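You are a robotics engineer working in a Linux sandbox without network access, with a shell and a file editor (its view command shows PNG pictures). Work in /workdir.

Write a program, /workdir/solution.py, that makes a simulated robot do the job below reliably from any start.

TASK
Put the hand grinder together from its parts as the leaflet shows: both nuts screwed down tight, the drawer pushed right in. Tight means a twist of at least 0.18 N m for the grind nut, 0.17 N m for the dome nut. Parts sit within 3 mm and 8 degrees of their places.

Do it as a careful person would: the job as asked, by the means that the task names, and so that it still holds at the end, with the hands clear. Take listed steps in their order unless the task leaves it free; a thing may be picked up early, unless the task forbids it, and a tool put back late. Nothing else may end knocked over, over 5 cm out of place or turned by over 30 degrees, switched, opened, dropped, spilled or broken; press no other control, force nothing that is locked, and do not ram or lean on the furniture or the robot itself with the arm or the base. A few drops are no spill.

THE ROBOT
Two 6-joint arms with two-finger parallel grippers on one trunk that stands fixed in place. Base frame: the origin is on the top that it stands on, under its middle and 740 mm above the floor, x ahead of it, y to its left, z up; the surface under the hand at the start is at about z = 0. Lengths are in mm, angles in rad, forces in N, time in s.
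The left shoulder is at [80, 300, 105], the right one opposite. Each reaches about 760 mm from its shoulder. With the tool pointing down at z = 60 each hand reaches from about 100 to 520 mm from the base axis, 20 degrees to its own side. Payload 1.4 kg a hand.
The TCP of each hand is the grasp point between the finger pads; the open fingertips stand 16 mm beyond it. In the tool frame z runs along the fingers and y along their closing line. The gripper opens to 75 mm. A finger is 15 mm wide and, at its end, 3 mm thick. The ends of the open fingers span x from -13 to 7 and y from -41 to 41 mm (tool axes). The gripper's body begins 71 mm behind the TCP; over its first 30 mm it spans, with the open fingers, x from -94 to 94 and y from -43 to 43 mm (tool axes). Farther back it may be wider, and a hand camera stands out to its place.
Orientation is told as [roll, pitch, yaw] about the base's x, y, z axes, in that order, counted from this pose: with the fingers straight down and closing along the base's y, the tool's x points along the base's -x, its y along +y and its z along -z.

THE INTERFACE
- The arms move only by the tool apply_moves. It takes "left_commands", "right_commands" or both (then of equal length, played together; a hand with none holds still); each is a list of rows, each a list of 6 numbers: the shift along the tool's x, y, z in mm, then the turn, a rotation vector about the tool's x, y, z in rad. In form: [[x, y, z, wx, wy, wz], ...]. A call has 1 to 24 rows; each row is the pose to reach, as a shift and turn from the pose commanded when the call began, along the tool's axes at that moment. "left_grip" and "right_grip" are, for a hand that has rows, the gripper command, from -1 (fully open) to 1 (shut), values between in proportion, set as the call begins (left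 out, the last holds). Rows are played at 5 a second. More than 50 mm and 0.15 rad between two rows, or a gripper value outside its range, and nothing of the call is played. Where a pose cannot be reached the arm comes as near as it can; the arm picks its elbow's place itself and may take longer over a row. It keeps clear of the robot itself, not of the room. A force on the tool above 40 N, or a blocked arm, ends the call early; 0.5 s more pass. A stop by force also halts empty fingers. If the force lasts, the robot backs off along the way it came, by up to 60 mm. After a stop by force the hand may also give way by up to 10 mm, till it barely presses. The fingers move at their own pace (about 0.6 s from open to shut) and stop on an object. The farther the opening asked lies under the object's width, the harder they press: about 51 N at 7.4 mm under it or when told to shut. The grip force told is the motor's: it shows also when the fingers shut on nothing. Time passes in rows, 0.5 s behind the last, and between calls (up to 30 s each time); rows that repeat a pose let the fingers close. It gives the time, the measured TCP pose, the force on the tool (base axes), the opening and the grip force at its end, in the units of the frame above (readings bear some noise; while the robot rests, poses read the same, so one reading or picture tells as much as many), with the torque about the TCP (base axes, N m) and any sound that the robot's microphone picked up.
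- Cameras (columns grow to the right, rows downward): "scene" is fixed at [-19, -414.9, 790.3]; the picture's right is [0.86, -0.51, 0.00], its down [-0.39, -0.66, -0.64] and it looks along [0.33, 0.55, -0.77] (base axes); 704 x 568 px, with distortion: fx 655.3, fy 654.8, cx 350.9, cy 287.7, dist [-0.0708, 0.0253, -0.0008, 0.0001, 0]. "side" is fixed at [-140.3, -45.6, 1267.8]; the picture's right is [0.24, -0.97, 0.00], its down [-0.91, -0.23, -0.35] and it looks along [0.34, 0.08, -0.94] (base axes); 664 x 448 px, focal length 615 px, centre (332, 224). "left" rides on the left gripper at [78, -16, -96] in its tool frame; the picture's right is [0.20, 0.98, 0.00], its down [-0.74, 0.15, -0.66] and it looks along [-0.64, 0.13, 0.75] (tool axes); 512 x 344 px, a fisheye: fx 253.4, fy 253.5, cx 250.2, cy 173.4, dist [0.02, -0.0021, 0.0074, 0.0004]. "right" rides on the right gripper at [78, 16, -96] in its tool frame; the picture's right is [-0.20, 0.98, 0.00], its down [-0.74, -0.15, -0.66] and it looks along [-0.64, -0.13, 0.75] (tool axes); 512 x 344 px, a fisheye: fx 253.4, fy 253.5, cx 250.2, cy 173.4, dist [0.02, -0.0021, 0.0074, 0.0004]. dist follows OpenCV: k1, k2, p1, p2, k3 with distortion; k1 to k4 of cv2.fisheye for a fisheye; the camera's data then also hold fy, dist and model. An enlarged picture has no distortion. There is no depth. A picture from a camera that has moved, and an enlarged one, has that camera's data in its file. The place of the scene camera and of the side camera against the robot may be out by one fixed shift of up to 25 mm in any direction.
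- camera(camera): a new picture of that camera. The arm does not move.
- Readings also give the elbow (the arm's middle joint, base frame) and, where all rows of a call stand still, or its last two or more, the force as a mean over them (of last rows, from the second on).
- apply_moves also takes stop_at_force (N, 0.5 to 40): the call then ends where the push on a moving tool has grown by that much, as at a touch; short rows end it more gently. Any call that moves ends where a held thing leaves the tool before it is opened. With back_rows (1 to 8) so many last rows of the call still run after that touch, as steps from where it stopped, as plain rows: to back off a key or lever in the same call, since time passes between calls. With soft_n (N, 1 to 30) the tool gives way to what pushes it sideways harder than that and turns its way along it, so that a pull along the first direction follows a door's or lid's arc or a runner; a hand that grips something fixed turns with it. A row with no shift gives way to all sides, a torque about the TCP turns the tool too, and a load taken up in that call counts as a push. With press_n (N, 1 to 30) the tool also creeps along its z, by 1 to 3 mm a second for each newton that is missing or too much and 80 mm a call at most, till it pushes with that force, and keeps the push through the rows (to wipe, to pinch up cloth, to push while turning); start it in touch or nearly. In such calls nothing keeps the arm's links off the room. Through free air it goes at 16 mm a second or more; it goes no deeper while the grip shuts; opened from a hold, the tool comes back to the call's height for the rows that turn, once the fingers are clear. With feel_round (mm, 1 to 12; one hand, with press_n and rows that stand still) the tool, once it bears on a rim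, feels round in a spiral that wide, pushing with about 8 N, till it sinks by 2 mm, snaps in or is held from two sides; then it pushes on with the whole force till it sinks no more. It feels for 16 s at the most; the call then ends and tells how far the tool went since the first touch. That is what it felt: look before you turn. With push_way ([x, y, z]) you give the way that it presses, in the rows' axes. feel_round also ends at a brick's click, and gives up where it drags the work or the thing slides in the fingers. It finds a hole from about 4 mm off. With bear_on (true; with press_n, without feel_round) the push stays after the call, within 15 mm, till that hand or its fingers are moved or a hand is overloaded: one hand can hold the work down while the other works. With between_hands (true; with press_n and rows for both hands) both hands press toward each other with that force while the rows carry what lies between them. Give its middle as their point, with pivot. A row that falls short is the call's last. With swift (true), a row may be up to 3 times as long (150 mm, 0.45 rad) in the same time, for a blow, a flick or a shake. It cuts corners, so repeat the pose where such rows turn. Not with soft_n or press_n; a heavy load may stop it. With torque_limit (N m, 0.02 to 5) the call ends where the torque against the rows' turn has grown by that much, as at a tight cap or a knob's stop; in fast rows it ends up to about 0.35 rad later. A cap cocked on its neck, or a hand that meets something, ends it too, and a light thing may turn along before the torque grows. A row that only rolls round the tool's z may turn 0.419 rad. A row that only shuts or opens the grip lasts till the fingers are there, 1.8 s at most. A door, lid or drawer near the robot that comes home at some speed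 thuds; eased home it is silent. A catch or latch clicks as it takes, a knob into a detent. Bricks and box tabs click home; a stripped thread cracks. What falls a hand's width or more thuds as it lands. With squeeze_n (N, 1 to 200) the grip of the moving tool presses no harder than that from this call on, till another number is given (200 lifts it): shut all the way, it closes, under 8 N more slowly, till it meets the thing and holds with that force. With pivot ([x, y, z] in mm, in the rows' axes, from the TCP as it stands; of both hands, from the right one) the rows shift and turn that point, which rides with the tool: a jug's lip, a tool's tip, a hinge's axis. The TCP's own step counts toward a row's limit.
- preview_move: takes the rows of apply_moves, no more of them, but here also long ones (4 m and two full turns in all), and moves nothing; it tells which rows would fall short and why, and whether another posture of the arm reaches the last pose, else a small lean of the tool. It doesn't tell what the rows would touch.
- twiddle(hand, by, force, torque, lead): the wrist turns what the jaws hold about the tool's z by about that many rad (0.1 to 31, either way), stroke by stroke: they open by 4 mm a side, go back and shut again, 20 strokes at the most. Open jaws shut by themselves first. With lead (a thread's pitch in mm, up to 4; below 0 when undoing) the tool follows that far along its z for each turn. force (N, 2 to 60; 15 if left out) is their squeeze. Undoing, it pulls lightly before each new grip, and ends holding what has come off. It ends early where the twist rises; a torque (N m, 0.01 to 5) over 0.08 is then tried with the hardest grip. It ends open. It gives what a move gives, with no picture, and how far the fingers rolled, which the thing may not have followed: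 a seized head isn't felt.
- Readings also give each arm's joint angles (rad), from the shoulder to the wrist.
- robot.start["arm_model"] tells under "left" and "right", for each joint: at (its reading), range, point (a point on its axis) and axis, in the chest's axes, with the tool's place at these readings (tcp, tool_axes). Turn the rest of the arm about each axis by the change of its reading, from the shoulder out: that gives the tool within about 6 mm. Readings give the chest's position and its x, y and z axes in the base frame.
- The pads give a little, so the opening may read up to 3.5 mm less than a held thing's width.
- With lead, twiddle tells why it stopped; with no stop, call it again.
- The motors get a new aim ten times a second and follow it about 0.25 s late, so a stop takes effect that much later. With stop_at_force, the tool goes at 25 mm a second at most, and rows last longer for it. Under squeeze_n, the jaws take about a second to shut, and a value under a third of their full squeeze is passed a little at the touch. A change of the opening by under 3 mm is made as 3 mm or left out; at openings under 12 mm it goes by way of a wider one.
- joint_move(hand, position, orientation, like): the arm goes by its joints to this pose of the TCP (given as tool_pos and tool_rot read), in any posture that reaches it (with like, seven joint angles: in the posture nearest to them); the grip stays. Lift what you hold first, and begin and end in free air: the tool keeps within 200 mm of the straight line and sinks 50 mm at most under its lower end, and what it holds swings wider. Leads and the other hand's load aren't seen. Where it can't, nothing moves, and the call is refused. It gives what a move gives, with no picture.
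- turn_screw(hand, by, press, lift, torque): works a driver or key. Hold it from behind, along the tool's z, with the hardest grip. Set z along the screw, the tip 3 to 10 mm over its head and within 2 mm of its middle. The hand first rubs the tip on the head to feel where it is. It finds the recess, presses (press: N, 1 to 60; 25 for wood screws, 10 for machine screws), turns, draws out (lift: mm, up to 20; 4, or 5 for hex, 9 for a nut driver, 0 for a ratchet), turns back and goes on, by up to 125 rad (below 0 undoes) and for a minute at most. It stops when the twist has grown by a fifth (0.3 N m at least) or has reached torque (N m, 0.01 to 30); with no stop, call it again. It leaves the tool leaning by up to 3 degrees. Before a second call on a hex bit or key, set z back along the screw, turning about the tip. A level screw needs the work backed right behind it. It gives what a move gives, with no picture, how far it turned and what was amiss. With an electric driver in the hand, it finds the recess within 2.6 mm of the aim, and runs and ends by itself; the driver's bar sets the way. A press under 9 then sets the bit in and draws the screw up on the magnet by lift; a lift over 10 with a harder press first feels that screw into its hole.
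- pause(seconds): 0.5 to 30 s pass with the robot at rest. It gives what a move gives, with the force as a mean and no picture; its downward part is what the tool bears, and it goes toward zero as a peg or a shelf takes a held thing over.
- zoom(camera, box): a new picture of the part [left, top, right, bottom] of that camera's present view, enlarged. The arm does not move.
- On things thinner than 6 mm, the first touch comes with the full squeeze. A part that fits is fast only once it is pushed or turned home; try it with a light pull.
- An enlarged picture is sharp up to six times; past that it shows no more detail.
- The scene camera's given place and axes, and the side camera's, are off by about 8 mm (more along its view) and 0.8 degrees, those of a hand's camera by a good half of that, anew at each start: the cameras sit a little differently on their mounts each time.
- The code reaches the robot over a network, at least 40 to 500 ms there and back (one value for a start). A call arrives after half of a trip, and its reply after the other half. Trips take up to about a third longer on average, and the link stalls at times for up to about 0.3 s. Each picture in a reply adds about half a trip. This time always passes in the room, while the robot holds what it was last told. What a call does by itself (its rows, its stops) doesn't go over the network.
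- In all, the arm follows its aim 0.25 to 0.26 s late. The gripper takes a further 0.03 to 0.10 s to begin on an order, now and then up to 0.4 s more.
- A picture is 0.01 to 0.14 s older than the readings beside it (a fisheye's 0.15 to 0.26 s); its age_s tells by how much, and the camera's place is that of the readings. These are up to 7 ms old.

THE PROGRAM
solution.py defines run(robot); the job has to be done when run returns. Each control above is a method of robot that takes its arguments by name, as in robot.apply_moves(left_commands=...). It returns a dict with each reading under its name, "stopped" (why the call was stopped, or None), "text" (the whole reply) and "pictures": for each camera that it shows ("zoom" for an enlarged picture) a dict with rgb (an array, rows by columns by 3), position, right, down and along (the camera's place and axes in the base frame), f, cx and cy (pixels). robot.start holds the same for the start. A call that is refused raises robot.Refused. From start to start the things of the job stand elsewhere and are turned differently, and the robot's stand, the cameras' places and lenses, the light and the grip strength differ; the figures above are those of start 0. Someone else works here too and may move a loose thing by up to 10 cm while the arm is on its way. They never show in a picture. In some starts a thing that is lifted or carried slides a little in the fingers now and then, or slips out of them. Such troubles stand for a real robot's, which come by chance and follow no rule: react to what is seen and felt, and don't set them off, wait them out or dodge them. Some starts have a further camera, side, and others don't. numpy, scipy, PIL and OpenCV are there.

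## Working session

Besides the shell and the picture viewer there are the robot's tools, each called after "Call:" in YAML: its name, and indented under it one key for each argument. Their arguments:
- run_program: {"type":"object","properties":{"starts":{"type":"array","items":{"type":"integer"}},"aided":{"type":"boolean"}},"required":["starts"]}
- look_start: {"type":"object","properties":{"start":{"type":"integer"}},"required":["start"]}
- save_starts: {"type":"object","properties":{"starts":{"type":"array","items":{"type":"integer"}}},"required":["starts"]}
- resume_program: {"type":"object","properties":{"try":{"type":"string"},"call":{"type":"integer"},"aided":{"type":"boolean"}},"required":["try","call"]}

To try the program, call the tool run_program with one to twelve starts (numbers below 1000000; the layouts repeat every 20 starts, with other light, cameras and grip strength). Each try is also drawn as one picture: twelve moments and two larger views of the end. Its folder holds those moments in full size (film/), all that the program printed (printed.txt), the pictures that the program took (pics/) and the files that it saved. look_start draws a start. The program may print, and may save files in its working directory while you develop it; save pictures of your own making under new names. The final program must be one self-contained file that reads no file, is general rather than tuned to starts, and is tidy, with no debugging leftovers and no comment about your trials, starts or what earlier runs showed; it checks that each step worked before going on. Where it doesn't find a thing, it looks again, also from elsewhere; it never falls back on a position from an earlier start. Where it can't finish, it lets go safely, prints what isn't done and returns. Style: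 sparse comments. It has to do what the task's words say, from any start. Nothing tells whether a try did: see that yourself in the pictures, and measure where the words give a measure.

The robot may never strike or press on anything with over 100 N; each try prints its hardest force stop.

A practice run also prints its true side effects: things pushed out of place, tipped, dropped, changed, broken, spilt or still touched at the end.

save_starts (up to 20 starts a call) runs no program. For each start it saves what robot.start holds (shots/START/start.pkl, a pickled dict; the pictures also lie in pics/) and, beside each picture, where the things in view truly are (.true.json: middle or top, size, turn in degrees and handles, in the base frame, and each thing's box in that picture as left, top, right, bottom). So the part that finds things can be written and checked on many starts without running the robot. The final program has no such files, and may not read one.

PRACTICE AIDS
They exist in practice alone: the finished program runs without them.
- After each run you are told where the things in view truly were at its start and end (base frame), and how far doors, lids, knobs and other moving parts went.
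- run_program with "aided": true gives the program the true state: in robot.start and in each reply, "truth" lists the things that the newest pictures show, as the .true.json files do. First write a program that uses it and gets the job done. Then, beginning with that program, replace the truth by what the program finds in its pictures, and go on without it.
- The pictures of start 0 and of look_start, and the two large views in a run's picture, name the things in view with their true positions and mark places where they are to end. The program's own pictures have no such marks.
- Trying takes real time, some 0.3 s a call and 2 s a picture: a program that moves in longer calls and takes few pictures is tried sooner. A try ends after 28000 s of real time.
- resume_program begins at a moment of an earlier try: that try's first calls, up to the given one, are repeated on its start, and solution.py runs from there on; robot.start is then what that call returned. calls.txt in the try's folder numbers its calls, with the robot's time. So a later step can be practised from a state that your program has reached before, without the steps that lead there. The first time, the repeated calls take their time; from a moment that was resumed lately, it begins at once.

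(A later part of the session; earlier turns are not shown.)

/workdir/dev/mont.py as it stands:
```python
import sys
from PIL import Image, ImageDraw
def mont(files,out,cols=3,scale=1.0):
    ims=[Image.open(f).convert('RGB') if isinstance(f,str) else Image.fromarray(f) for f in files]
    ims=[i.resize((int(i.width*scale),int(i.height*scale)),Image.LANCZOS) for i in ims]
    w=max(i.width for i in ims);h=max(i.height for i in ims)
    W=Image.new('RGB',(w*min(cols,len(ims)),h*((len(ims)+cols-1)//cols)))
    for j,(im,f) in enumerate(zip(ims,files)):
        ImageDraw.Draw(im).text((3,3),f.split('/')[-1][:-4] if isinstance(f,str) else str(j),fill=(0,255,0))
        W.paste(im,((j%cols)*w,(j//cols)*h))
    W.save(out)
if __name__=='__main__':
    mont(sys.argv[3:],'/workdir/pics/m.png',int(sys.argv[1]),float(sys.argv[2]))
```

Call:
run_program:
  starts: [5]

```text
start 5: the program ran to its end; ended at 57 s after 54 calls; force stops 0; side effects: none; picture: runs/009_start5/film.png
truly, at the start (base frame, mm): hand grinder body middle [384.0, 21.0, 93.0], turned -85.0 degrees; cone burr middle [331.0, 252.0, 21.0], turned -78.0 degrees; ring burr middle [249.0, 7.0, 20.0], turned 43.0 degrees; copper hopper middle [424.0, 227.0, 36.0], turned -85.0 degrees; lock ring middle [311.0, 120.0, 15.0], turned 36.0 degrees; hand grinder crank middle [313.0, -190.0, 28.0], turned 81.0 degrees; hand grinder drawer middle [431.0, -141.0, 31.0], turned -85.0 degrees; grind nut middle [255.0, -92.0, 15.0], turned -85.0 degrees; dome nut middle [228.0, -182.0, 20.0], turned 118.0 degrees; green staff t-shirt middle [349.0, 478.0, 40.0], its own corners (two of the hem, then the upper outer ends) [[426.0, 378.0, 2.0], [228.0, 478.0, 2.0], [236.0, 462.0, 19.0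], [401.0, 486.0, 1.0]], the middle of its top edge [270.0, 524.0, 11.0], 14% lying open; grinder parts board middle [346.0, 17.0, 5.0], turned -85.0 degrees; grinder leaflet middle [623.0, 18.0, 133.0], turned -83.0 degrees
truly, at the end (base frame, mm): hand grinder body middle [384.0, 21.0, 93.0], turned -85.0 degrees; cone burr middle [331.0, 252.0, 21.0], turned -78.0 degrees; ring burr middle [249.0, 7.0, 20.0], turned 43.0 degrees; copper hopper middle [424.0, 227.0, 36.0], turned -85.0 degrees; lock ring middle [311.0, 120.0, 15.0], turned 36.0 degrees; hand grinder crank middle [313.0, -190.0, 28.0], turned 81.0 degrees; hand grinder drawer middle [431.0, -141.0, 31.0], turned -85.0 degrees; grind nut middle [255.0, -92.0, 15.0], turned -85.0 degrees; dome nut middle [228.0, -182.0, 20.0], turned 118.0 degrees; grinder parts board middle [346.0, 17.0, 5.0], turned -85.0 degrees; grinder leaflet middle [623.0, 18.0, 133.0], turned -83.0 degrees; green staff t-shirt middle [349.0, 478.0, 40.0], its own corners (two of the hem, then the upper outer ends) [[426.0, 378.0, 2.0], [228.0, 478.0, 2.0], [236.0, 462.0, 19.0], [401.0, 486.0, 1.0]], the middle of its top edge [270.0, 524.0, 11.0], 14% lying open
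no 1.4 0.5 [-0.675  0.323  1.435  1.642 -0.433 -2.132]
```

```bash
cd /workdir/dev; python3 - <<'EOF'
import pickle,numpy as np
from mont import mont
log=pickle.load(open('../runs/009_start5/log.pkl','rb'))
g=lambda t:t[3]['pictures']['zoom']['rgb']
br=lambda im:(255*(im/255.)**.6).astype(np.uint8)
ims=[br(g(t)[::-1,::-1]) for t in log if t[0]=='other' and t[1]=='right']+[br(g(t)) for t in log if t[0]=='other' and t[1]=='side']
mont(ims,'../pics/m.png',4,.8)
ims=[br(g(t)) for t in log if t[0]=='tip' and t[1]=='left']
mont([ims[0],ims[2],ims[3]],'../pics/m2.png',3,1)
EOF
```

```text
(no output)
```

View /workdir/pics/m.png

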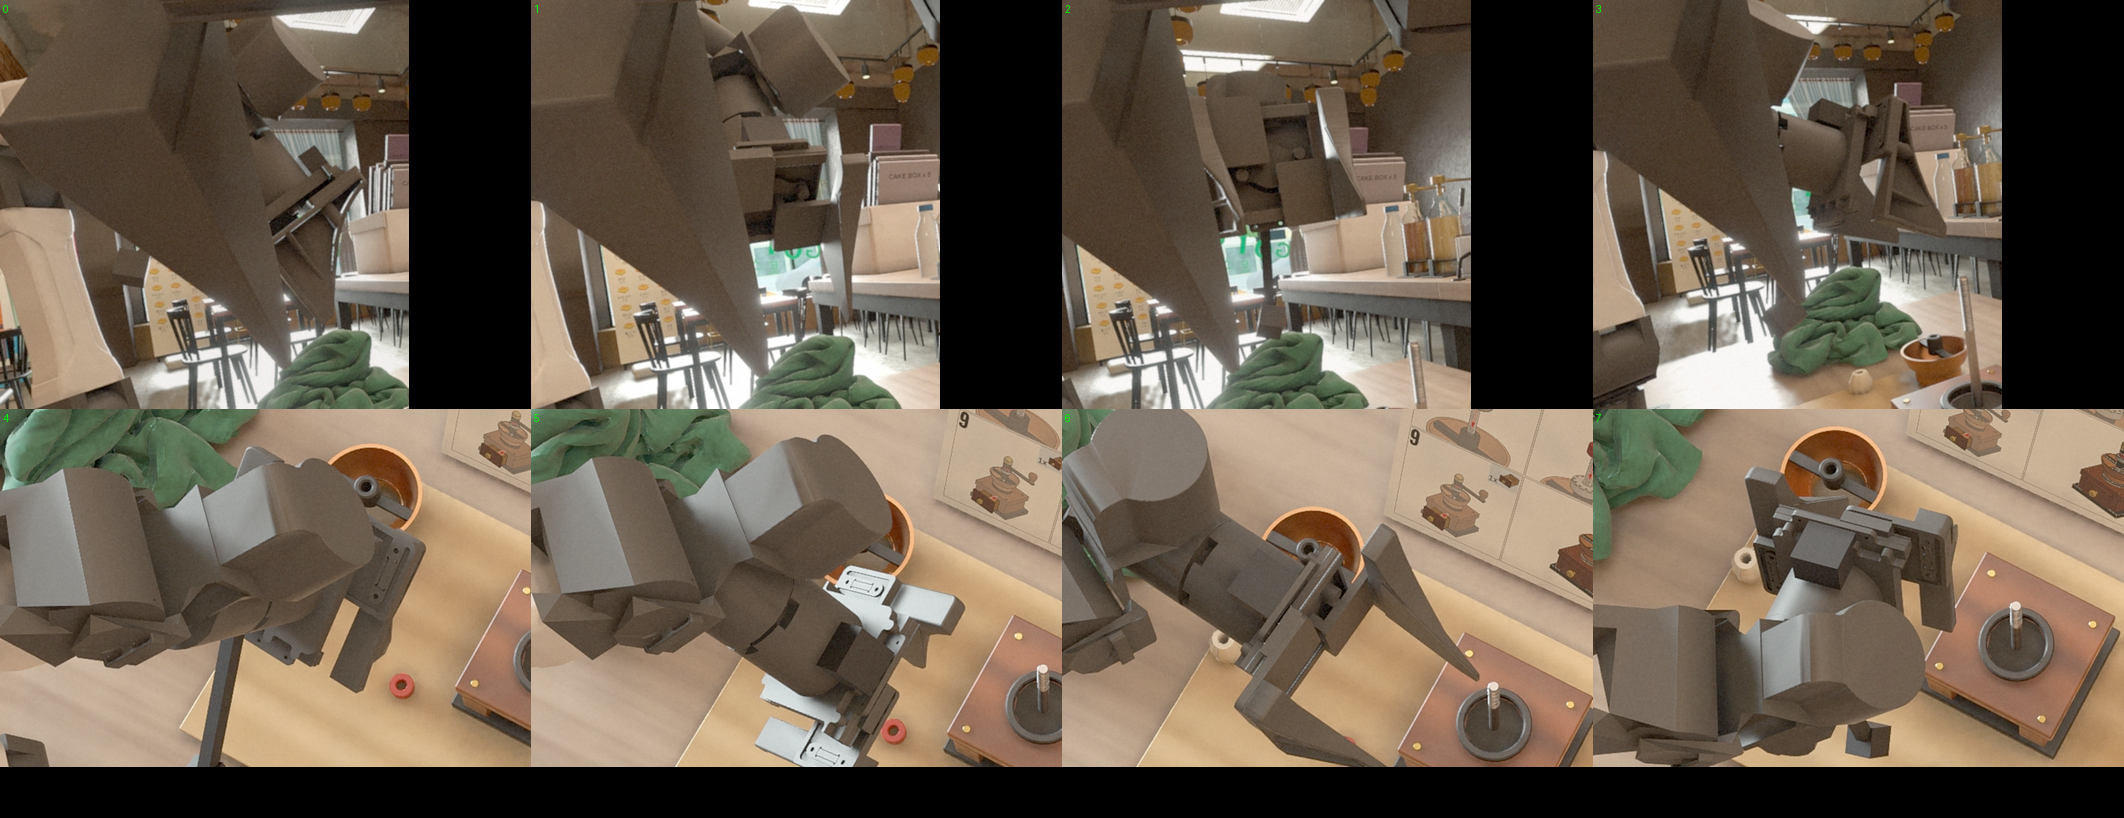

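View /workdir/pics/m2.png

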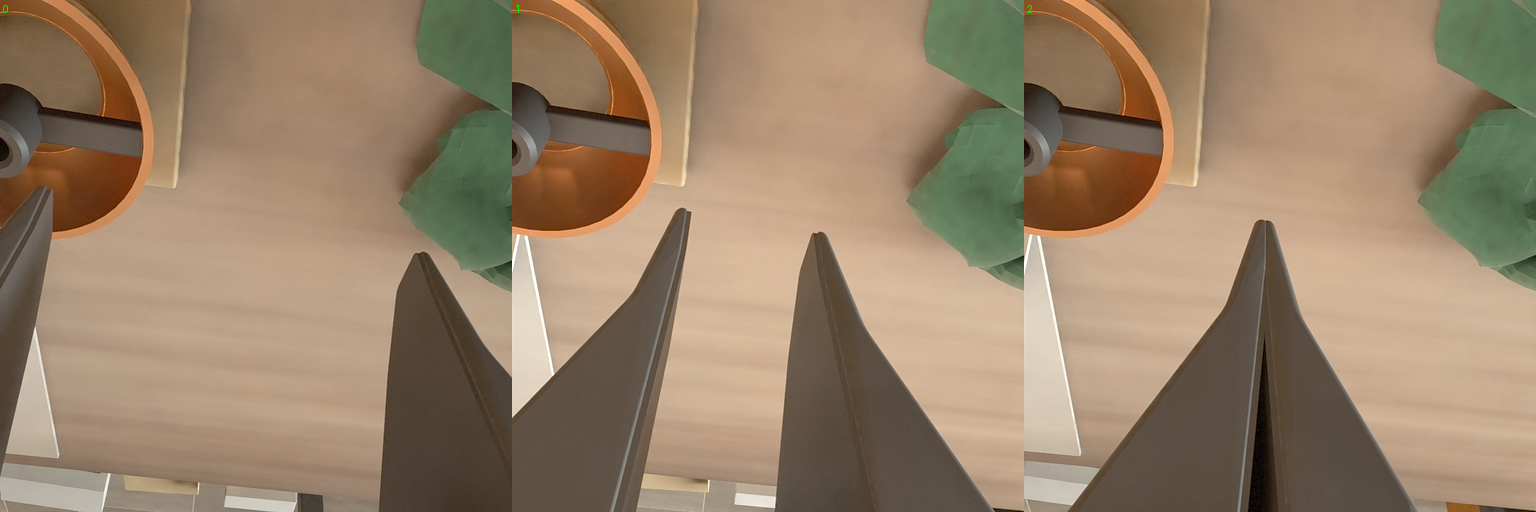

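```bash
cd /workdir; ls; ls dev runs; wc -l dev/*.py
```

```text
dev
pics
runs
shots
solution.py
start0
dev:
__pycache__
aid.py
arm.py
dims.py
dims2.py
fit1.pkl
k0.py
kin.py
models.py
mont.py
v0.py
v1.py
vis.py

runs:
001_start0
003_start0
004_start5
005_start5
006_start5
007_start5
008_start5
009_start5
   34 dev/aid.py
   40 dev/arm.py
   45 dev/dims.py
   21 dev/dims2.py
   21 dev/k0.py
   53 dev/kin.py
   23 dev/models.py
   13 dev/mont.py
    9 dev/v0.py
   20 dev/v1.py
  248 dev/vis.py
  527 total
```

```bash
cd /workdir; cat dev/kin.py dev/arm.py dev/aid.py dev/mont.py
```

```text
import numpy as np
from scipy.spatial.transform import Rotation as Rot
def rx(a): c,s=np.cos(a),np.sin(a); return np.array([[1,0,0],[0,c,-s],[0,s,c]])
def ry(a): c,s=np.cos(a),np.sin(a); return np.array([[c,0,s],[0,1,0],[-s,0,c]])
def rz(a): c,s=np.cos(a),np.sin(a); return np.array([[c,-s,0],[s,c,0],[0,0,1]])
DOWN=np.diag([-1.,1,-1])
def pose(R,p):
    T=np.eye(4);T[:3,:3]=R;T[:3,3]=p;return T
def inv(T): return pose(T[:3,:3].T,-T[:3,:3].T@T[:3,3])
def rotvec(R): return Rot.from_matrix(R).as_rotvec()
def rotm(v): return Rot.from_rotvec(v).as_matrix()
def read_pose(r,h):
    a=r[h+'_tool_rot']; return pose(rz(a[2])@ry(a[1])@rx(a[0])@DOWN,r[h+'_tool_pos'])
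def rpy(R): return Rot.from_matrix(R@DOWN).as_euler('xyz')
SIDE={'left':1,'right':-1}
LO=np.array([-2.5,-1.53589,0.03491,-1.53589,-1.53589,-2.05949]);HI=np.array([2.5,2.05949,3.05433,1.53589,1.53589,2.05949])
L1,L2,A2,L3,TCP=264.,np.hypot(60,245),np.arctan2(60,245),74.06,np.array([44.,0,166.3])
def fk(h,q):
    R0=rz(q[0]);th=q[1]+q[2]+q[3];f=q[1]+q[2]-A2
    W=np.array([20+L1*np.sin(q[1])+L2*np.sin(f)+L3*np.sin(th),0,105+L1*np.cos(q[1])+L2*np.cos(f)+L3*np.cos(th)])
    R=R0@ry(th)@rx(q[4])@rz(q[5])
    return pose(R,np.array([60,300*SIDE[h],0])+R0@W+R@TCP)
def ik(h,T):
    R=T[:3,:3];W=T[:3,3]-R@TCP-np.array([60,300*SIDE[h],0])
    a0=np.arctan2(W[1],W[0]);M=rz(-a0)@R
    b=np.arcsin(np.clip(-M[1,2],-1,1));th=np.arctan2(M[0,2],M[2,2])%(2*np.pi);c=np.arctan2(M[1,0],M[1,1])
    u=np.hypot(W[0],W[1])-20-L3*np.sin(th);v=W[2]-105-L3*np.cos(th)
    k=(u*u+v*v-L1*L1-L2*L2)/(2*L1*L2)
    if abs(k)>1: return None
    e=np.arccos(k);q1=np.arctan2(u,v)-np.arctan2(L2*np.sin(e),L1+L2*np.cos(e))
    return np.array([a0,q1,e+A2,th-q1-e-A2,b,c])
def margin(h,T):
    q=ik(h,T)
    return -9 if q is None else min((q-LO).min(),(HI-q).min())
def read_q(r,h):
    q=r[h+'_joint angles'];s=-SIDE[h]
    return np.array([s*q[0],q[1],q[3],q[4],s*(q[5]-np.pi/2),s*q[6]])
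def tool(p,yaw,tilt=0.,lat=0.):
    "yaw: azimuth of the direction away from the camera; tilt>0 swings fingers to that direction"
    return pose(rz(yaw)@ry(-tilt)@rx(lat)@DOWN,p)
if __name__=='__main__':
    import pickle
    np.set_printoptions(precision=3,suppress=True)
    for i in (0,10):
        s=pickle.load(open(f'../shots/{i}/start.pkl','rb'))
        for h in SIDE:
            T=read_pose(s,h);print(ik(h,T),read_q(s,h),(fk(h,read_q(s,h))-T)[:3,3])
    for r in (200,250,300,350,400,450,500,550):
        out=[]
        for z in (30,100,150,195,230,280):
            ok=[t for t in range(-60,121) if margin('left',tool([60+r,300,z],0,np.radians(t)))>0.02]
            out.append((ok[0],ok[-1]) if ok else None)
        print(r,out)
from kin import *
import pickle
np.set_printoptions(precision=3,suppress=True,linewidth=200)
class Arm:
    def __init__(s,robot,h):
        s.robot,s.h=robot,h;s.r=robot.start;s.cmd=s.T.copy()
    @property
    def T(s): return read_pose(s.r,s.h)
    def home(s):
        T=s.T;p=T[:3,3]+[0,0,10];y=rpy(T[:3,:3])[2]
        s.r=s.robot.joint_move(hand=s.h,position=list(p),orientation=[0,0,y]);s.cmd=tool(p,y)
    def play(s,Ts,grip=None,**kw):
        for i in range(0,len(Ts),24):
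            ch=Ts[i:i+24];rows=[]
            for T in ch:
                D=inv(s.cmd)@T;rows.append([float(x) for x in list(D[:3,3])+list(rotvec(D[:3,:3]))])
            a={s.h+'_commands':rows}
            if grip is not None: a[s.h+'_grip']=grip
            s.r=s.robot.apply_moves(**a,**kw);s.cmd=ch[-1]
            ex=[l for l in s.r['text'].split('\n') if not l.startswith(('t:','left_','right_','chest','left joints','right joints'))]
            if s.r['stopped'] or ex: print('   !!',s.r['stopped'],ex)
            if s.r['stopped']: return False
        return True
    def goj(s,T,step=40,**kw):
        q0,q1=ik(s.h,s.cmd),ik(s.h,T)
        assert margin(s.h,T)>0,(q1,)
        for n in range(1,200):
            Ts=[s.cmd]+[fk(s.h,q0+(q1-q0)*(k+1)/n) for k in range(n)]
            D=[inv(a)@b for a,b in zip(Ts,Ts[1:])]
            if all(np.linalg.norm(d[:3,3])<step and np.linalg.norm(rotvec(d[:3,:3]))<.14 for d in D): break
        return s.play(Ts[1:],**kw)
    def gol(s,T,step=20,hold=0,**kw):
        A=s.cmd;w=rotvec(A[:3,:3].T@T[:3,:3]);d=T[:3,3]-A[:3,3]
        n=int(max(np.linalg.norm(d)/step,np.linalg.norm(w)/.12))+1
        return s.play([pose(A[:3,:3]@rotm(w*(k+1)/n),A[:3,3]+d*(k+1)/n) for k in range(n)]+[T]*hold,**kw)
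    def err(s):
        T=s.T;return T[:3,3]-s.cmd[:3,3],np.degrees(rotvec(T[:3,:3]@s.cmd[:3,:3].T))
    def show(s,tag=''):
        r=s.r;h=s.h
        print(tag,'t',r['t'],'pos',np.array(r[h+'_tool_pos']),'err',*[e.round(1) for e in s.err()],'F',r[h+'_ft_force'],'Tq',r[h+'_wrist_torque'],'w',r[h+'_width'],r[h+'_grip_force'])
from arm import *
NAMES=dict(body='hand grinder body',cone='cone burr',ring='ring burr',hopper='copper hopper',lock='lock ring',crank='hand grinder crank',drawer='hand grinder drawer',nut='grind nut',dome='dome nut')
def tr(a,n,fresh=False):
    if fresh or not any(o['name']==NAMES[n] for o in a.r.get('truth',[])):
        a.r=a.robot.camera(camera='side')
    for o in a.r['truth']:
        if o['name']==NAMES[n]: return o
def C(a,n,fresh=False): return np.array(tr(a,n,fresh)['centre'])
def st(a,n,fresh=False):
    o=tr(a,n,fresh);return (n,o['centre'],o['yaw'],o['tilt']) if o else (n,None)
def azim(h,p): return np.arctan2(p[1]-300*SIDE[h],p[0]-60)
def grip_of(w): return float(np.clip(1-2*w/75,-1,1))
def shift(a,d,**kw):
    T=a.cmd.copy();T[:3,3]+=d;return a.gol(T,**kw)
def settle(a,p,n=2):
    for _ in range(n): shift(a,np.array(p)-a.T[:3,3],hold=2)
def zoom_at(robot,cam,p,half=60):
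    P=robot.start['pictures'][cam] if 'pictures' in robot.start and cam in robot.start['pictures'] else zoom_at.c[cam]
    d=np.array(p)-P['position'];z=d@P['along'];u=P['cx']+P['f']*(d@P['right'])/z;v=P['cy']+P['f']*(d@P['down'])/z
    return robot.zoom(camera=cam,box=[int(u-half),int(v-half*.75),int(u+half),int(v+half*.75)])
zoom_at.c=pickle.load(open('/workdir/shots/5/start.pkl','rb'))['pictures']
CAMT={h:None for h in SIDE}
def cam_in_tool(h):
    s=pickle.load(open('/workdir/shots/5/start.pkl','rb'));P=s['pictures'][h]
    return inv(read_pose(s,h))@pose(np.array([P['right'],P['down'],P['along']]).T,P['position'])
CAMT={h:cam_in_tool(h) for h in SIDE}
def hand_px(a,p):
    c=(inv(a.T@CAMT[a.h])@np.r_[p,1])[:3];th=np.arctan2(np.hypot(c[0],c[1]),c[2]);th*=1+.02*th**2-.0021*th**4+.0074*th**6
    return np.array([250.2,173.4])+253.4*th*c[:2]/np.hypot(c[0],c[1]),np.linalg.norm(c)
def hzoom(a,p,rad):
    (u,v),d=hand_px(a,p);k=253*rad/d
    box=[int(max(0,u-k)),int(max(0,v-k)),int(min(512,u+k)),int(min(344,v+k))]
    if box[2]-box[0]<10 or box[3]-box[1]<10: print('out of view');return None
    return a.robot.zoom(camera=a.h,box=box)
import sys
from PIL import Image, ImageDraw
def mont(files,out,cols=3,scale=1.0):
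    ims=[Image.open(f).convert('RGB') if isinstance(f,str) else Image.fromarray(f) for f in files]
    ims=[i.resize((int(i.width*scale),int(i.height*scale)),Image.LANCZOS) for i in ims]
    w=max(i.width for i in ims);h=max(i.height for i in ims)
    W=Image.new('RGB',(w*min(cols,len(ims)),h*((len(ims)+cols-1)//cols)))
    for j,(im,f) in enumerate(zip(ims,files)):
        ImageDraw.Draw(im).text((3,3),f.split('/')[-1][:-4] if isinstance(f,str) else str(j),fill=(0,255,0))
        W.paste(im,((j%cols)*w,(j//cols)*h))
    W.save(out)
if __name__=='__main__':
    mont(sys.argv[3:],'/workdir/pics/m.png',int(sys.argv[1]),float(sys.argv[2]))
```

```bash
cd /workdir; cat dev/vis.py dev/models.py
```

```text
from kin import *
import cv2

def unit(v):
    return v / (np.linalg.norm(v, axis=-1, keepdims=True) + 1e-12)

def apply(T, points):
    return np.asarray(points, float) @ T[:3, :3].T + T[:3, 3]

class Piece:
    """A turned solid from its (radius, height) outline, or with `half` a block."""
    def __init__(self, outline, frame=np.eye(4), half=None):
        self.outline, self.frame, self.half = np.array(outline, float), frame, half
        self.low = self.outline[:, 1].min() - 1
        cells = np.round((self.outline - [0, self.low]) * 4).astype(np.int32)
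        self.raster = np.zeros((cells[:, 1].max() + 6, cells[:, 0].max() + 6), np.uint8)
        cv2.fillPoly(self.raster, [cells], 1)
        self.raster = cv2.erode(self.raster, np.ones((3, 3), np.uint8))

    def holds(self, points):
        p = apply(inv(self.frame), points)
        if self.half is not None:
            z = self.outline[:, 1]
            return (np.abs(p[..., :2]) < np.array(self.half) - .3).all(-1) & (p[..., 2] > z.min() + .3) & (p[..., 2] < z.max() - .3)
        col = np.minimum(np.hypot(p[..., 0], p[..., 1]) * 4 + .5, self.raster.shape[1] - 1).astype(int)
        row = np.clip((p[..., 2] - self.low) * 4 + .5, 0, self.raster.shape[0] - 1).astype(int)
        return self.raster[row, col] > 0

    def corners(self):
        if self.half is None:
            a = np.arange(48) * 2 * np.pi / 48
            ring = np.c_[np.cos(a), np.sin(a)]
        else:
            ring = np.array([[1, 1], [-1, 1], [-1, -1], [1, -1]]) * self.half
        r, z = self.outline.T
        return apply(self.frame, np.dstack([r[:, None, None] * ring, np.tile(z[:, None], len(ring))]))

    def edges(self):
        """Rows of start, end and the normals of the two faces that meet there."""
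        v = self.corners()
        nxt, up = np.roll(v, -1, 1), np.roll(v, -1, 0)
        normal = unit(np.cross(np.roll(up, -1, 1) - v, up - nxt))
        rings = np.dstack([v, nxt, normal, np.roll(normal, 1, 0)])
        sides = np.dstack([v, up, normal, np.roll(normal, 1, 1)])
        e = np.vstack([rings.reshape(-1, 12), sides.reshape(-1, 12)])
        keep = (np.linalg.norm(e[:, :3] - e[:, 3:6], axis=1) > .05) & (np.abs(e[:, 6:9] - e[:, 9:]).max(1) > 1e-4)
        return e[keep & (np.linalg.norm(e[:, 6:9], axis=1) > .5) & (np.linalg.norm(e[:, 9:], axis=1) > .5)]

def turned(outline, at=(0, 0, 0), R=np.eye(3)):
    return Piece(outline, pose(R, at))

def block(x0, x1, y0, y1, z0, z1):
    return Piece([(0, z0), (1, z0), (1, z1), (0, z1)], pose(np.eye(3), [(x0 + x1) / 2, (y0 + y1) / 2, 0]), ((x1 - x0) / 2, (y1 - y0) / 2))

class Shape:
    def __init__(self, pieces, spacing=1.5):
        self.pieces = pieces
        e = np.vstack([p.edges() for p in pieces])
        length = np.linalg.norm(e[:, 3:6] - e[:, :3], axis=1)
        count = np.ceil(length / spacing + .0137).astype(int)
        t = np.concatenate([(np.arange(n) + .5) / n for n in count])[:, None]
        e = np.repeat(e, count, 0)
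        self.point = e[:, :3] * (1 - t) + e[:, 3:6] * t
        self.along = unit(e[:, 3:6] - e[:, :3])
        self.n1, self.n2 = e[:, 6:9], e[:, 9:]
        self.weight = np.repeat(length / count / spacing, count)
        self.sharp = (self.n1 * self.n2).sum(1) < .8
        self.middle = (self.point.min(0) + self.point.max(0)) / 2
        self.radius = np.linalg.norm(self.point - self.middle, axis=1).max()

    def holds(self, points):
        return np.any([p.holds(points) for p in self.pieces], 0)

    def seen_edges(self, eye):
        """Indices of the edge samples that show from `eye` (own frame), and which are outline."""
        ray = unit(eye - self.point)
        f1, f2 = (ray * self.n1).sum(1) > 0, (ray * self.n2).sum(1) > 0
        idx = np.flatnonzero((f1 != f2) | (self.sharp & f1))
        steps = np.cumsum(np.linspace(.6, 3, int(self.radius * .9) + 4))
        idx = idx[~self.holds(self.point[idx, None] + ray[idx, None] * steps[:, None]).any(1)]
        return idx, f1[idx] != f2[idx]

def camera_pose(pic):
    u, _, vt = np.linalg.svd(np.array([pic["right"], pic["down"], pic["along"]], float).T)
    return pose(u @ vt, pic["position"])

def to_pixels(pic, c):
    """Points in a camera's axes to pixels of its picture."""
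    k = pic.get("dist")
    if pic.get("model") == "fisheye":
        r = np.hypot(c[..., 0], c[..., 1]) + 1e-9
        t = np.arctan2(r, c[..., 2])
        xy = c[..., :2] * (t * (1 + k[0] * t**2 + k[1] * t**4 + k[2] * t**6 + k[3] * t**8) / r)[..., None]
    else:
        xy = c[..., :2] / np.maximum(c[..., 2:], 1e-3)
        if k is not None:
            x, y = np.clip(xy[..., 0], -1.2, 1.2), np.clip(xy[..., 1], -1.2, 1.2)
            r2 = x * x + y * y
            g = 1 + k[0] * r2 + k[1] * r2**2 + k[4] * r2**3
            xy = np.stack([x * g + 2 * k[2] * x * y + k[3] * (r2 + 2 * x * x), y * g + k[2] * (r2 + 2 * y * y) + 2 * k[3] * x * y], -1)
    return xy * [pic["f"], pic.get("fy", pic["f"])] + [pic["cx"], pic["cy"]]

class View:
    """An upright pinhole cut-out of a picture, aimed at a point."""
    def __init__(self, pic, target, reach, size=256, cam=None):
        cam = camera_pose(pic) if cam is None else cam
        d = np.asarray(target, float) - cam[:3, 3]
        z = unit(d)
        x = unit(np.cross(cam[:3, 1], z)) * -1
        self.T = pose(np.c_[x, np.cross(z, x), z], cam[:3, 3])
        self.size, self.mid = size, (size - 1) / 2
        self.f = size / 2 * np.linalg.norm(d) / reach
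        self.scale = size / 2 / reach
        g = (np.arange(size) - self.mid) / self.f
        rays = np.dstack([*np.meshgrid(g, g), np.ones((size, size))]) @ (cam[:3, :3].T @ self.T[:3, :3]).T
        uv = (to_pixels(pic, rays) - .5).astype(np.float32)
        rgb = pic["rgb"]
        coarse = np.linalg.norm(uv[size // 2, size // 2 + 1] - uv[size // 2, size // 2])
        if coarse > 1.2:
            rgb = cv2.GaussianBlur(rgb, (0, 0), .45 * coarse)
        self.rgb = cv2.remap(rgb, uv[..., 0], uv[..., 1], cv2.INTER_CUBIC, borderMode=cv2.BORDER_REPLICATE)
        self.valid = (uv > 2).all(-1) & (uv[..., 0] < rgb.shape[1] - 3) & (uv[..., 1] < rgb.shape[0] - 3)
        self.tone = np.log(self.rgb.astype(np.float32) + 20)
        self.tone += (self.tone - self.tone.mean(2, keepdims=True)) * 1.5
        self.cache = {}

    def project(self, points):
        c = apply(inv(self.T), points)
        return c[..., :2] / np.maximum(c[..., 2:], 1) * self.f + self.mid

    def gradient(self, blur):
        if blur not in self.cache:
            smooth = cv2.GaussianBlur(self.tone, (0, 0), blur)
            self.cache[blur] = [cv2.Sobel(smooth, -1, *d, scale=blur / 8) for d in ((1, 0), (0, 1))]
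        return self.cache[blur]

    def shows(self, uv):
        i = np.round(uv).astype(int)
        inside = ((i >= 0) & (i < self.size)).all(-1)
        i = np.clip(i, 0, self.size - 1)
        return inside & self.valid[i[..., 1], i[..., 0]]

    def samples(self, shape, T):
        """Visible edge samples: indices, pixels, picture normals, weights."""
        idx, rim = shape.seen_edges(apply(inv(T), self.T[:3, 3]))
        p = apply(T, shape.point[idx])
        uv = self.project(p)
        step = self.project(p + shape.along[idx] @ T[:3, :3].T * .1) - uv
        weight = shape.weight[idx] * np.minimum(np.linalg.norm(step, axis=1) * 10 / self.scale, 1) * np.where(rim, 1, .5)
        return idx, uv, unit(step)[:, ::-1] * [1, -1], weight

    def edge_peaks(self, uv, normal, span, blur):
        """Offsets and strengths of the picture's edges along each normal."""
        gx, gy = self.gradient(blur)
        d = np.arange(-span, span + 1)
        tangent = normal[:, ::-1] * [1, -1]
        at = uv[:, None] + normal[:, None] * d[:, None]
        sx = sy = 0
        for k in (-2, 0, 2):
            m = (at + tangent[:, None] * k).astype(np.float32)
            sx = sx + cv2.remap(gx, m[..., 0], m[..., 1], cv2.INTER_LINEAR) / 3
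            sy = sy + cv2.remap(gy, m[..., 0], m[..., 1], cv2.INTER_LINEAR) / 3
        across, along = (np.linalg.norm(sx * v[:, 0, None, None] + sy * v[:, 1, None, None], axis=2) for v in (normal, tangent))
        a, b, c = across[:, :-2], across[:, 1:-1], across[:, 2:]
        peak = (b > a) & (b >= c) & self.shows(at[:, 1:-1])
        offset = d[1:-1] + np.where(peak, (a - c) / (2 * (a - 2 * b + c) - 1e-9), 0)
        e = np.maximum(b - 1.5 * along[:, 1:-1], 0) ** 2
        return offset, peak * e / (e + EDGE**2)
EDGE=.03

def nudge(T, centre, step):
    R = rotm(step[3:])
    return pose(R, centre - R @ centre + step[:3]) @ T

def fit(shape, T, views, up=None, up_sd=.03, height=None, height_sd=3, place_sd=15, spreads=(5, 2.5, 1.2), extra=None):
    """Slide a shape onto the edges in the views. Returns its pose and the share of edges found."""
    start = apply(T, shape.middle)
    for spread in spreads:
        rows = []
        for view in views:
            idx, uv, normal, weight = view.samples(shape, T)
            ok = view.shows(uv)
            if ok.sum() > 5:
                peaks = view.edge_peaks(uv[ok], normal[ok], int(2.5 * spread) + 2, 1.6 if spread > 3 else 1.1)
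                rows.append((view, shape.point[idx[ok]], uv[ok], normal[ok], weight[ok], *peaks))
        if not rows:
            return T, 0.
        for sigma in np.geomspace(spread, max(spread / 2, .7), 6):
            centre = apply(T, shape.middle)
            H = np.diag([place_sd**-2] * 3 + [4.] * 3)
            g = np.r_[(start - centre) / place_sd**2, 0, 0, 0]
            found = total = 0
            for view, points, uv, normal, weight, offset, strength in rows:
                p = apply(T, points)
                c = apply(inv(view.T), p)
                gap = offset - ((view.project(p) - uv) * normal).sum(1)[:, None]
                share = strength * np.exp(-gap**2 / (2 * sigma**2))
                mass = share.sum(1) + .15
                move = np.c_[normal, -(normal * c[:, :2]).sum(1) / c[:, 2]] * (view.f / c[:, 2:]) @ view.T[:3, :3].T
                J = np.c_[move, np.cross(p - centre, move)]
                w = weight / mass / sigma**2 * .3
                H += J.T @ (J * (w * share.sum(1))[:, None])
                g += J.T @ (w * (share * gap).sum(1))
                found += weight @ (strength * np.exp(-gap**2 / 2)).max(1)
                total += weight.sum()
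            if up is not None:
                axis = T[:3, 2]
                H[3:, 3:] += (np.eye(3) - np.outer(axis, axis)) / up_sd**2
                g[3:] += np.cross(axis, up) / up_sd**2
            if height is not None:
                H[2, 2] += height_sd**-2
                g[2] += (height - centre[2]) / height_sd**2
            T = nudge(T, centre, np.linalg.solve(H, g) * 1.3)
    if extra is not None: extra.update(rows=rows,H=H)
    return T, found / total

def match(shape, T, view, span=None, blur=1.3):
    """Shift a shape across the view to where most of its edges are found."""
    if "bins" not in view.cache:
        gx, gy = view.gradient(blur)
        maps = []
        for a in np.arange(8) * np.pi / 8:
            c, s = np.float32(np.cos(a)), np.float32(np.sin(a))
            e = np.maximum(np.linalg.norm(gx * c + gy * s, axis=2) - 1.2 * np.linalg.norm(gy * c - gx * s, axis=2), 0) ** 2
            e = (e / (e + EDGE**2) * view.valid).astype(np.float32)
            maps.append(np.pad(e - .6 * cv2.blur(e, (15, 15)), view.size))
        view.cache["bins"] = maps
    span = view.size // 2 if span is None else min(int(span * view.scale), view.size // 2)
    _, uv, normal, weight = view.samples(shape, T)
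    keep = (np.abs(uv - view.mid) < view.size * .99).all(1)
    bins = np.round(np.arctan2(normal[:, 1], normal[:, 0]) * 8 / np.pi).astype(int) % 8
    corner = np.round(uv).astype(int) + view.size - span
    score = np.zeros((2 * span + 1,) * 2, np.float32)
    for b, (u, v), w in zip(bins[keep], corner[keep], weight[keep]):
        cv2.scaleAdd(view.cache["bins"][b][v:v + 2 * span + 1, u:u + 2 * span + 1], float(w), score, score)
    _, best, _, at = cv2.minMaxLoc(score)
    c = apply(inv(view.T), apply(T, shape.middle))
    new = unit(np.r_[c[:2] / c[2] + (np.array(at) - span) / view.f, 1]) @ view.T[:3, :3].T
    old = unit(c) @ view.T[:3, :3].T
    return nudge(T, view.T[:3, 3], np.r_[0, 0, 0, np.cross(old, new)]), best / weight.sum()

def draw(view, items, k=1.5):
    im = cv2.resize(view.rgb, None, fx=k, fy=k, interpolation=cv2.INTER_CUBIC)
    for shape, T in items:
        _, uv, n, w = view.samples(shape, T)
        for u, v in uv:
            cv2.circle(im, (int(((u + .5) * k - .5) * 16), int(((v + .5) * k - .5) * 16)), 8, (0, 255, 255), -1, cv2.LINE_AA, 4)
    return im
from vis import *
def tube(ri,ro,h,ci,co,z=0):
    return [(ri+ci,z),(ro-co,z),(ro,z+co),(ro,z+h-co),(ro-co,z+h),(ri+ci,z+h),(ri,z+h-ci),(ri,z+ci)]
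def cone(ri=4.5,c=.8,r0=13.7,r1=14.2,z1=9.1,r2=9,h=22): return Shape([turned([(ri+c,0),(r0,0),(r1,z1),(r2,h),(ri+c,h),(ri,h-c),(ri,c)])])
def ring(ri=16,ro=22,h=20,ci=1,co=1.2): return Shape([turned(tube(ri,ro,h,ci,co))],2)
def lock(ri=4.5,ro=10,h=10,ci=.8,co=.8): return Shape([turned(tube(ri,ro,h,ci,co))])
def nut(ri=4.2,ro=14.6,h=10,ci=.8,co=1): return Shape([turned(tube(ri,ro,h,ci,co))])
def dome(ro=12,z1=11.1,rd=11,z2=12.1,h=20,e=1.):
    a=np.linspace(0,np.pi/2,8)
    return Shape([turned([(5,0),(ro-.8,0),(ro,.8),(ro,z1)]+[(rd*max(np.cos(t),0)**e,z2+(h-z2)*np.sin(t)) for t in a]+[(0,13),(4.2,13),(4.2,.8)])])
def hopper(r0=26,z0=12.1,r1=30,z1=13,ro=43.5,zr=38,zt=40,ri=41,rb=23,zb=14,bw=6,b0=34,b1=38,hr=8.5,h0=34,h=52,hi=4.5):
    return Shape([turned([(rb,0),(r0,0),(r0,z0),(r1,z1),(ro,zr),(ro,zt),(ri,zt),(rb,zb)]),block(-40,40,-bw,bw,b0,b1),turned(tube(hi,hr,h-h0,.7,.9,h0))],2.5)
def crank(hr=12,hh=12,hi=4.5,aw=7,a0=0.,a1=4,ax=90,kx=84,r0=5,r1=6.5,z1=12,r2=11,z2=22,r3=12,z3=27,r4=10,z4=33,h=36):
    return Shape([turned(tube(hi,hr,hh,.6,.8)),block(9,ax,-aw,aw,a0,a1),turned([(0,3),(r0,3),(r1,z1),(r2,z2),(r3,z3),(r4,z4),(5,h-.5),(0,h)],(kx,0,0))],2)
def drawer(w=29,l=88,h=35,t=4,fw=36,ft=8,fh=41,kz=20,kr=9,k0=12,k1=21,sr=3.5,fl=4):
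    k=rx(np.pi/2)
    return Shape([block(-w,-w+t,0,l,0,h),block(w-t,w,0,l,0,h),block(-w,w,l-t,l,0,h),block(-w,w,0,l,0,fl),block(-fw,fw,-ft,0,0,fh),
      turned([(0,0),(sr,0),(sr,k0),(kr,k0+1.1),(kr,k1-1.1),(kr-1,k1),(0,k1)],(0,-ft,kz),k)],3)
def body(b0=3,bw=63,bb=63,bf=56,bh=14,w=52,wb=52,wf=52,ow=30.3,t0=50,t1=63.5,tw=56.7,tb=56.7,tf=52,sx=44,sb=42.3,sf=42.3,sr=3,ro=29,ri=22.5,rh=71.7,sh=166,r=3.9):
    s=[turned([(0,t1-1),(sr,t1-1),(sr,t1+.6),(0,t1+1.1)],(x*sx,y,0)) for x in (-1,1) for y in (-sf,sb)]
    return Shape([block(-bw,bw,-bf,bb,b0,bh),block(-w,-ow,-wf,wb,bh-.1,t0+.1),block(ow,w,-wf,wb,bh-.1,t0+.1),block(-w,w,wb-10,wb,bh-.1,t0+.1),block(-tw,tw,-tf,tb,t0,t1),
      turned([(ri,t1-.1),(ro,t1-.1),(ro,rh-1.2),(ro-1.2,rh),(ri+1.2,rh),(ri,rh-1.2)]),turned([(0,60),(r,60),(r,sh-1),(r-1,sh),(0,sh)])]+s,4)
MAKE=dict(cone=cone,ring=ring,lock=lock,nut=nut,dome=dome,hopper=hopper,crank=crank,drawer=drawer,body=body)
```

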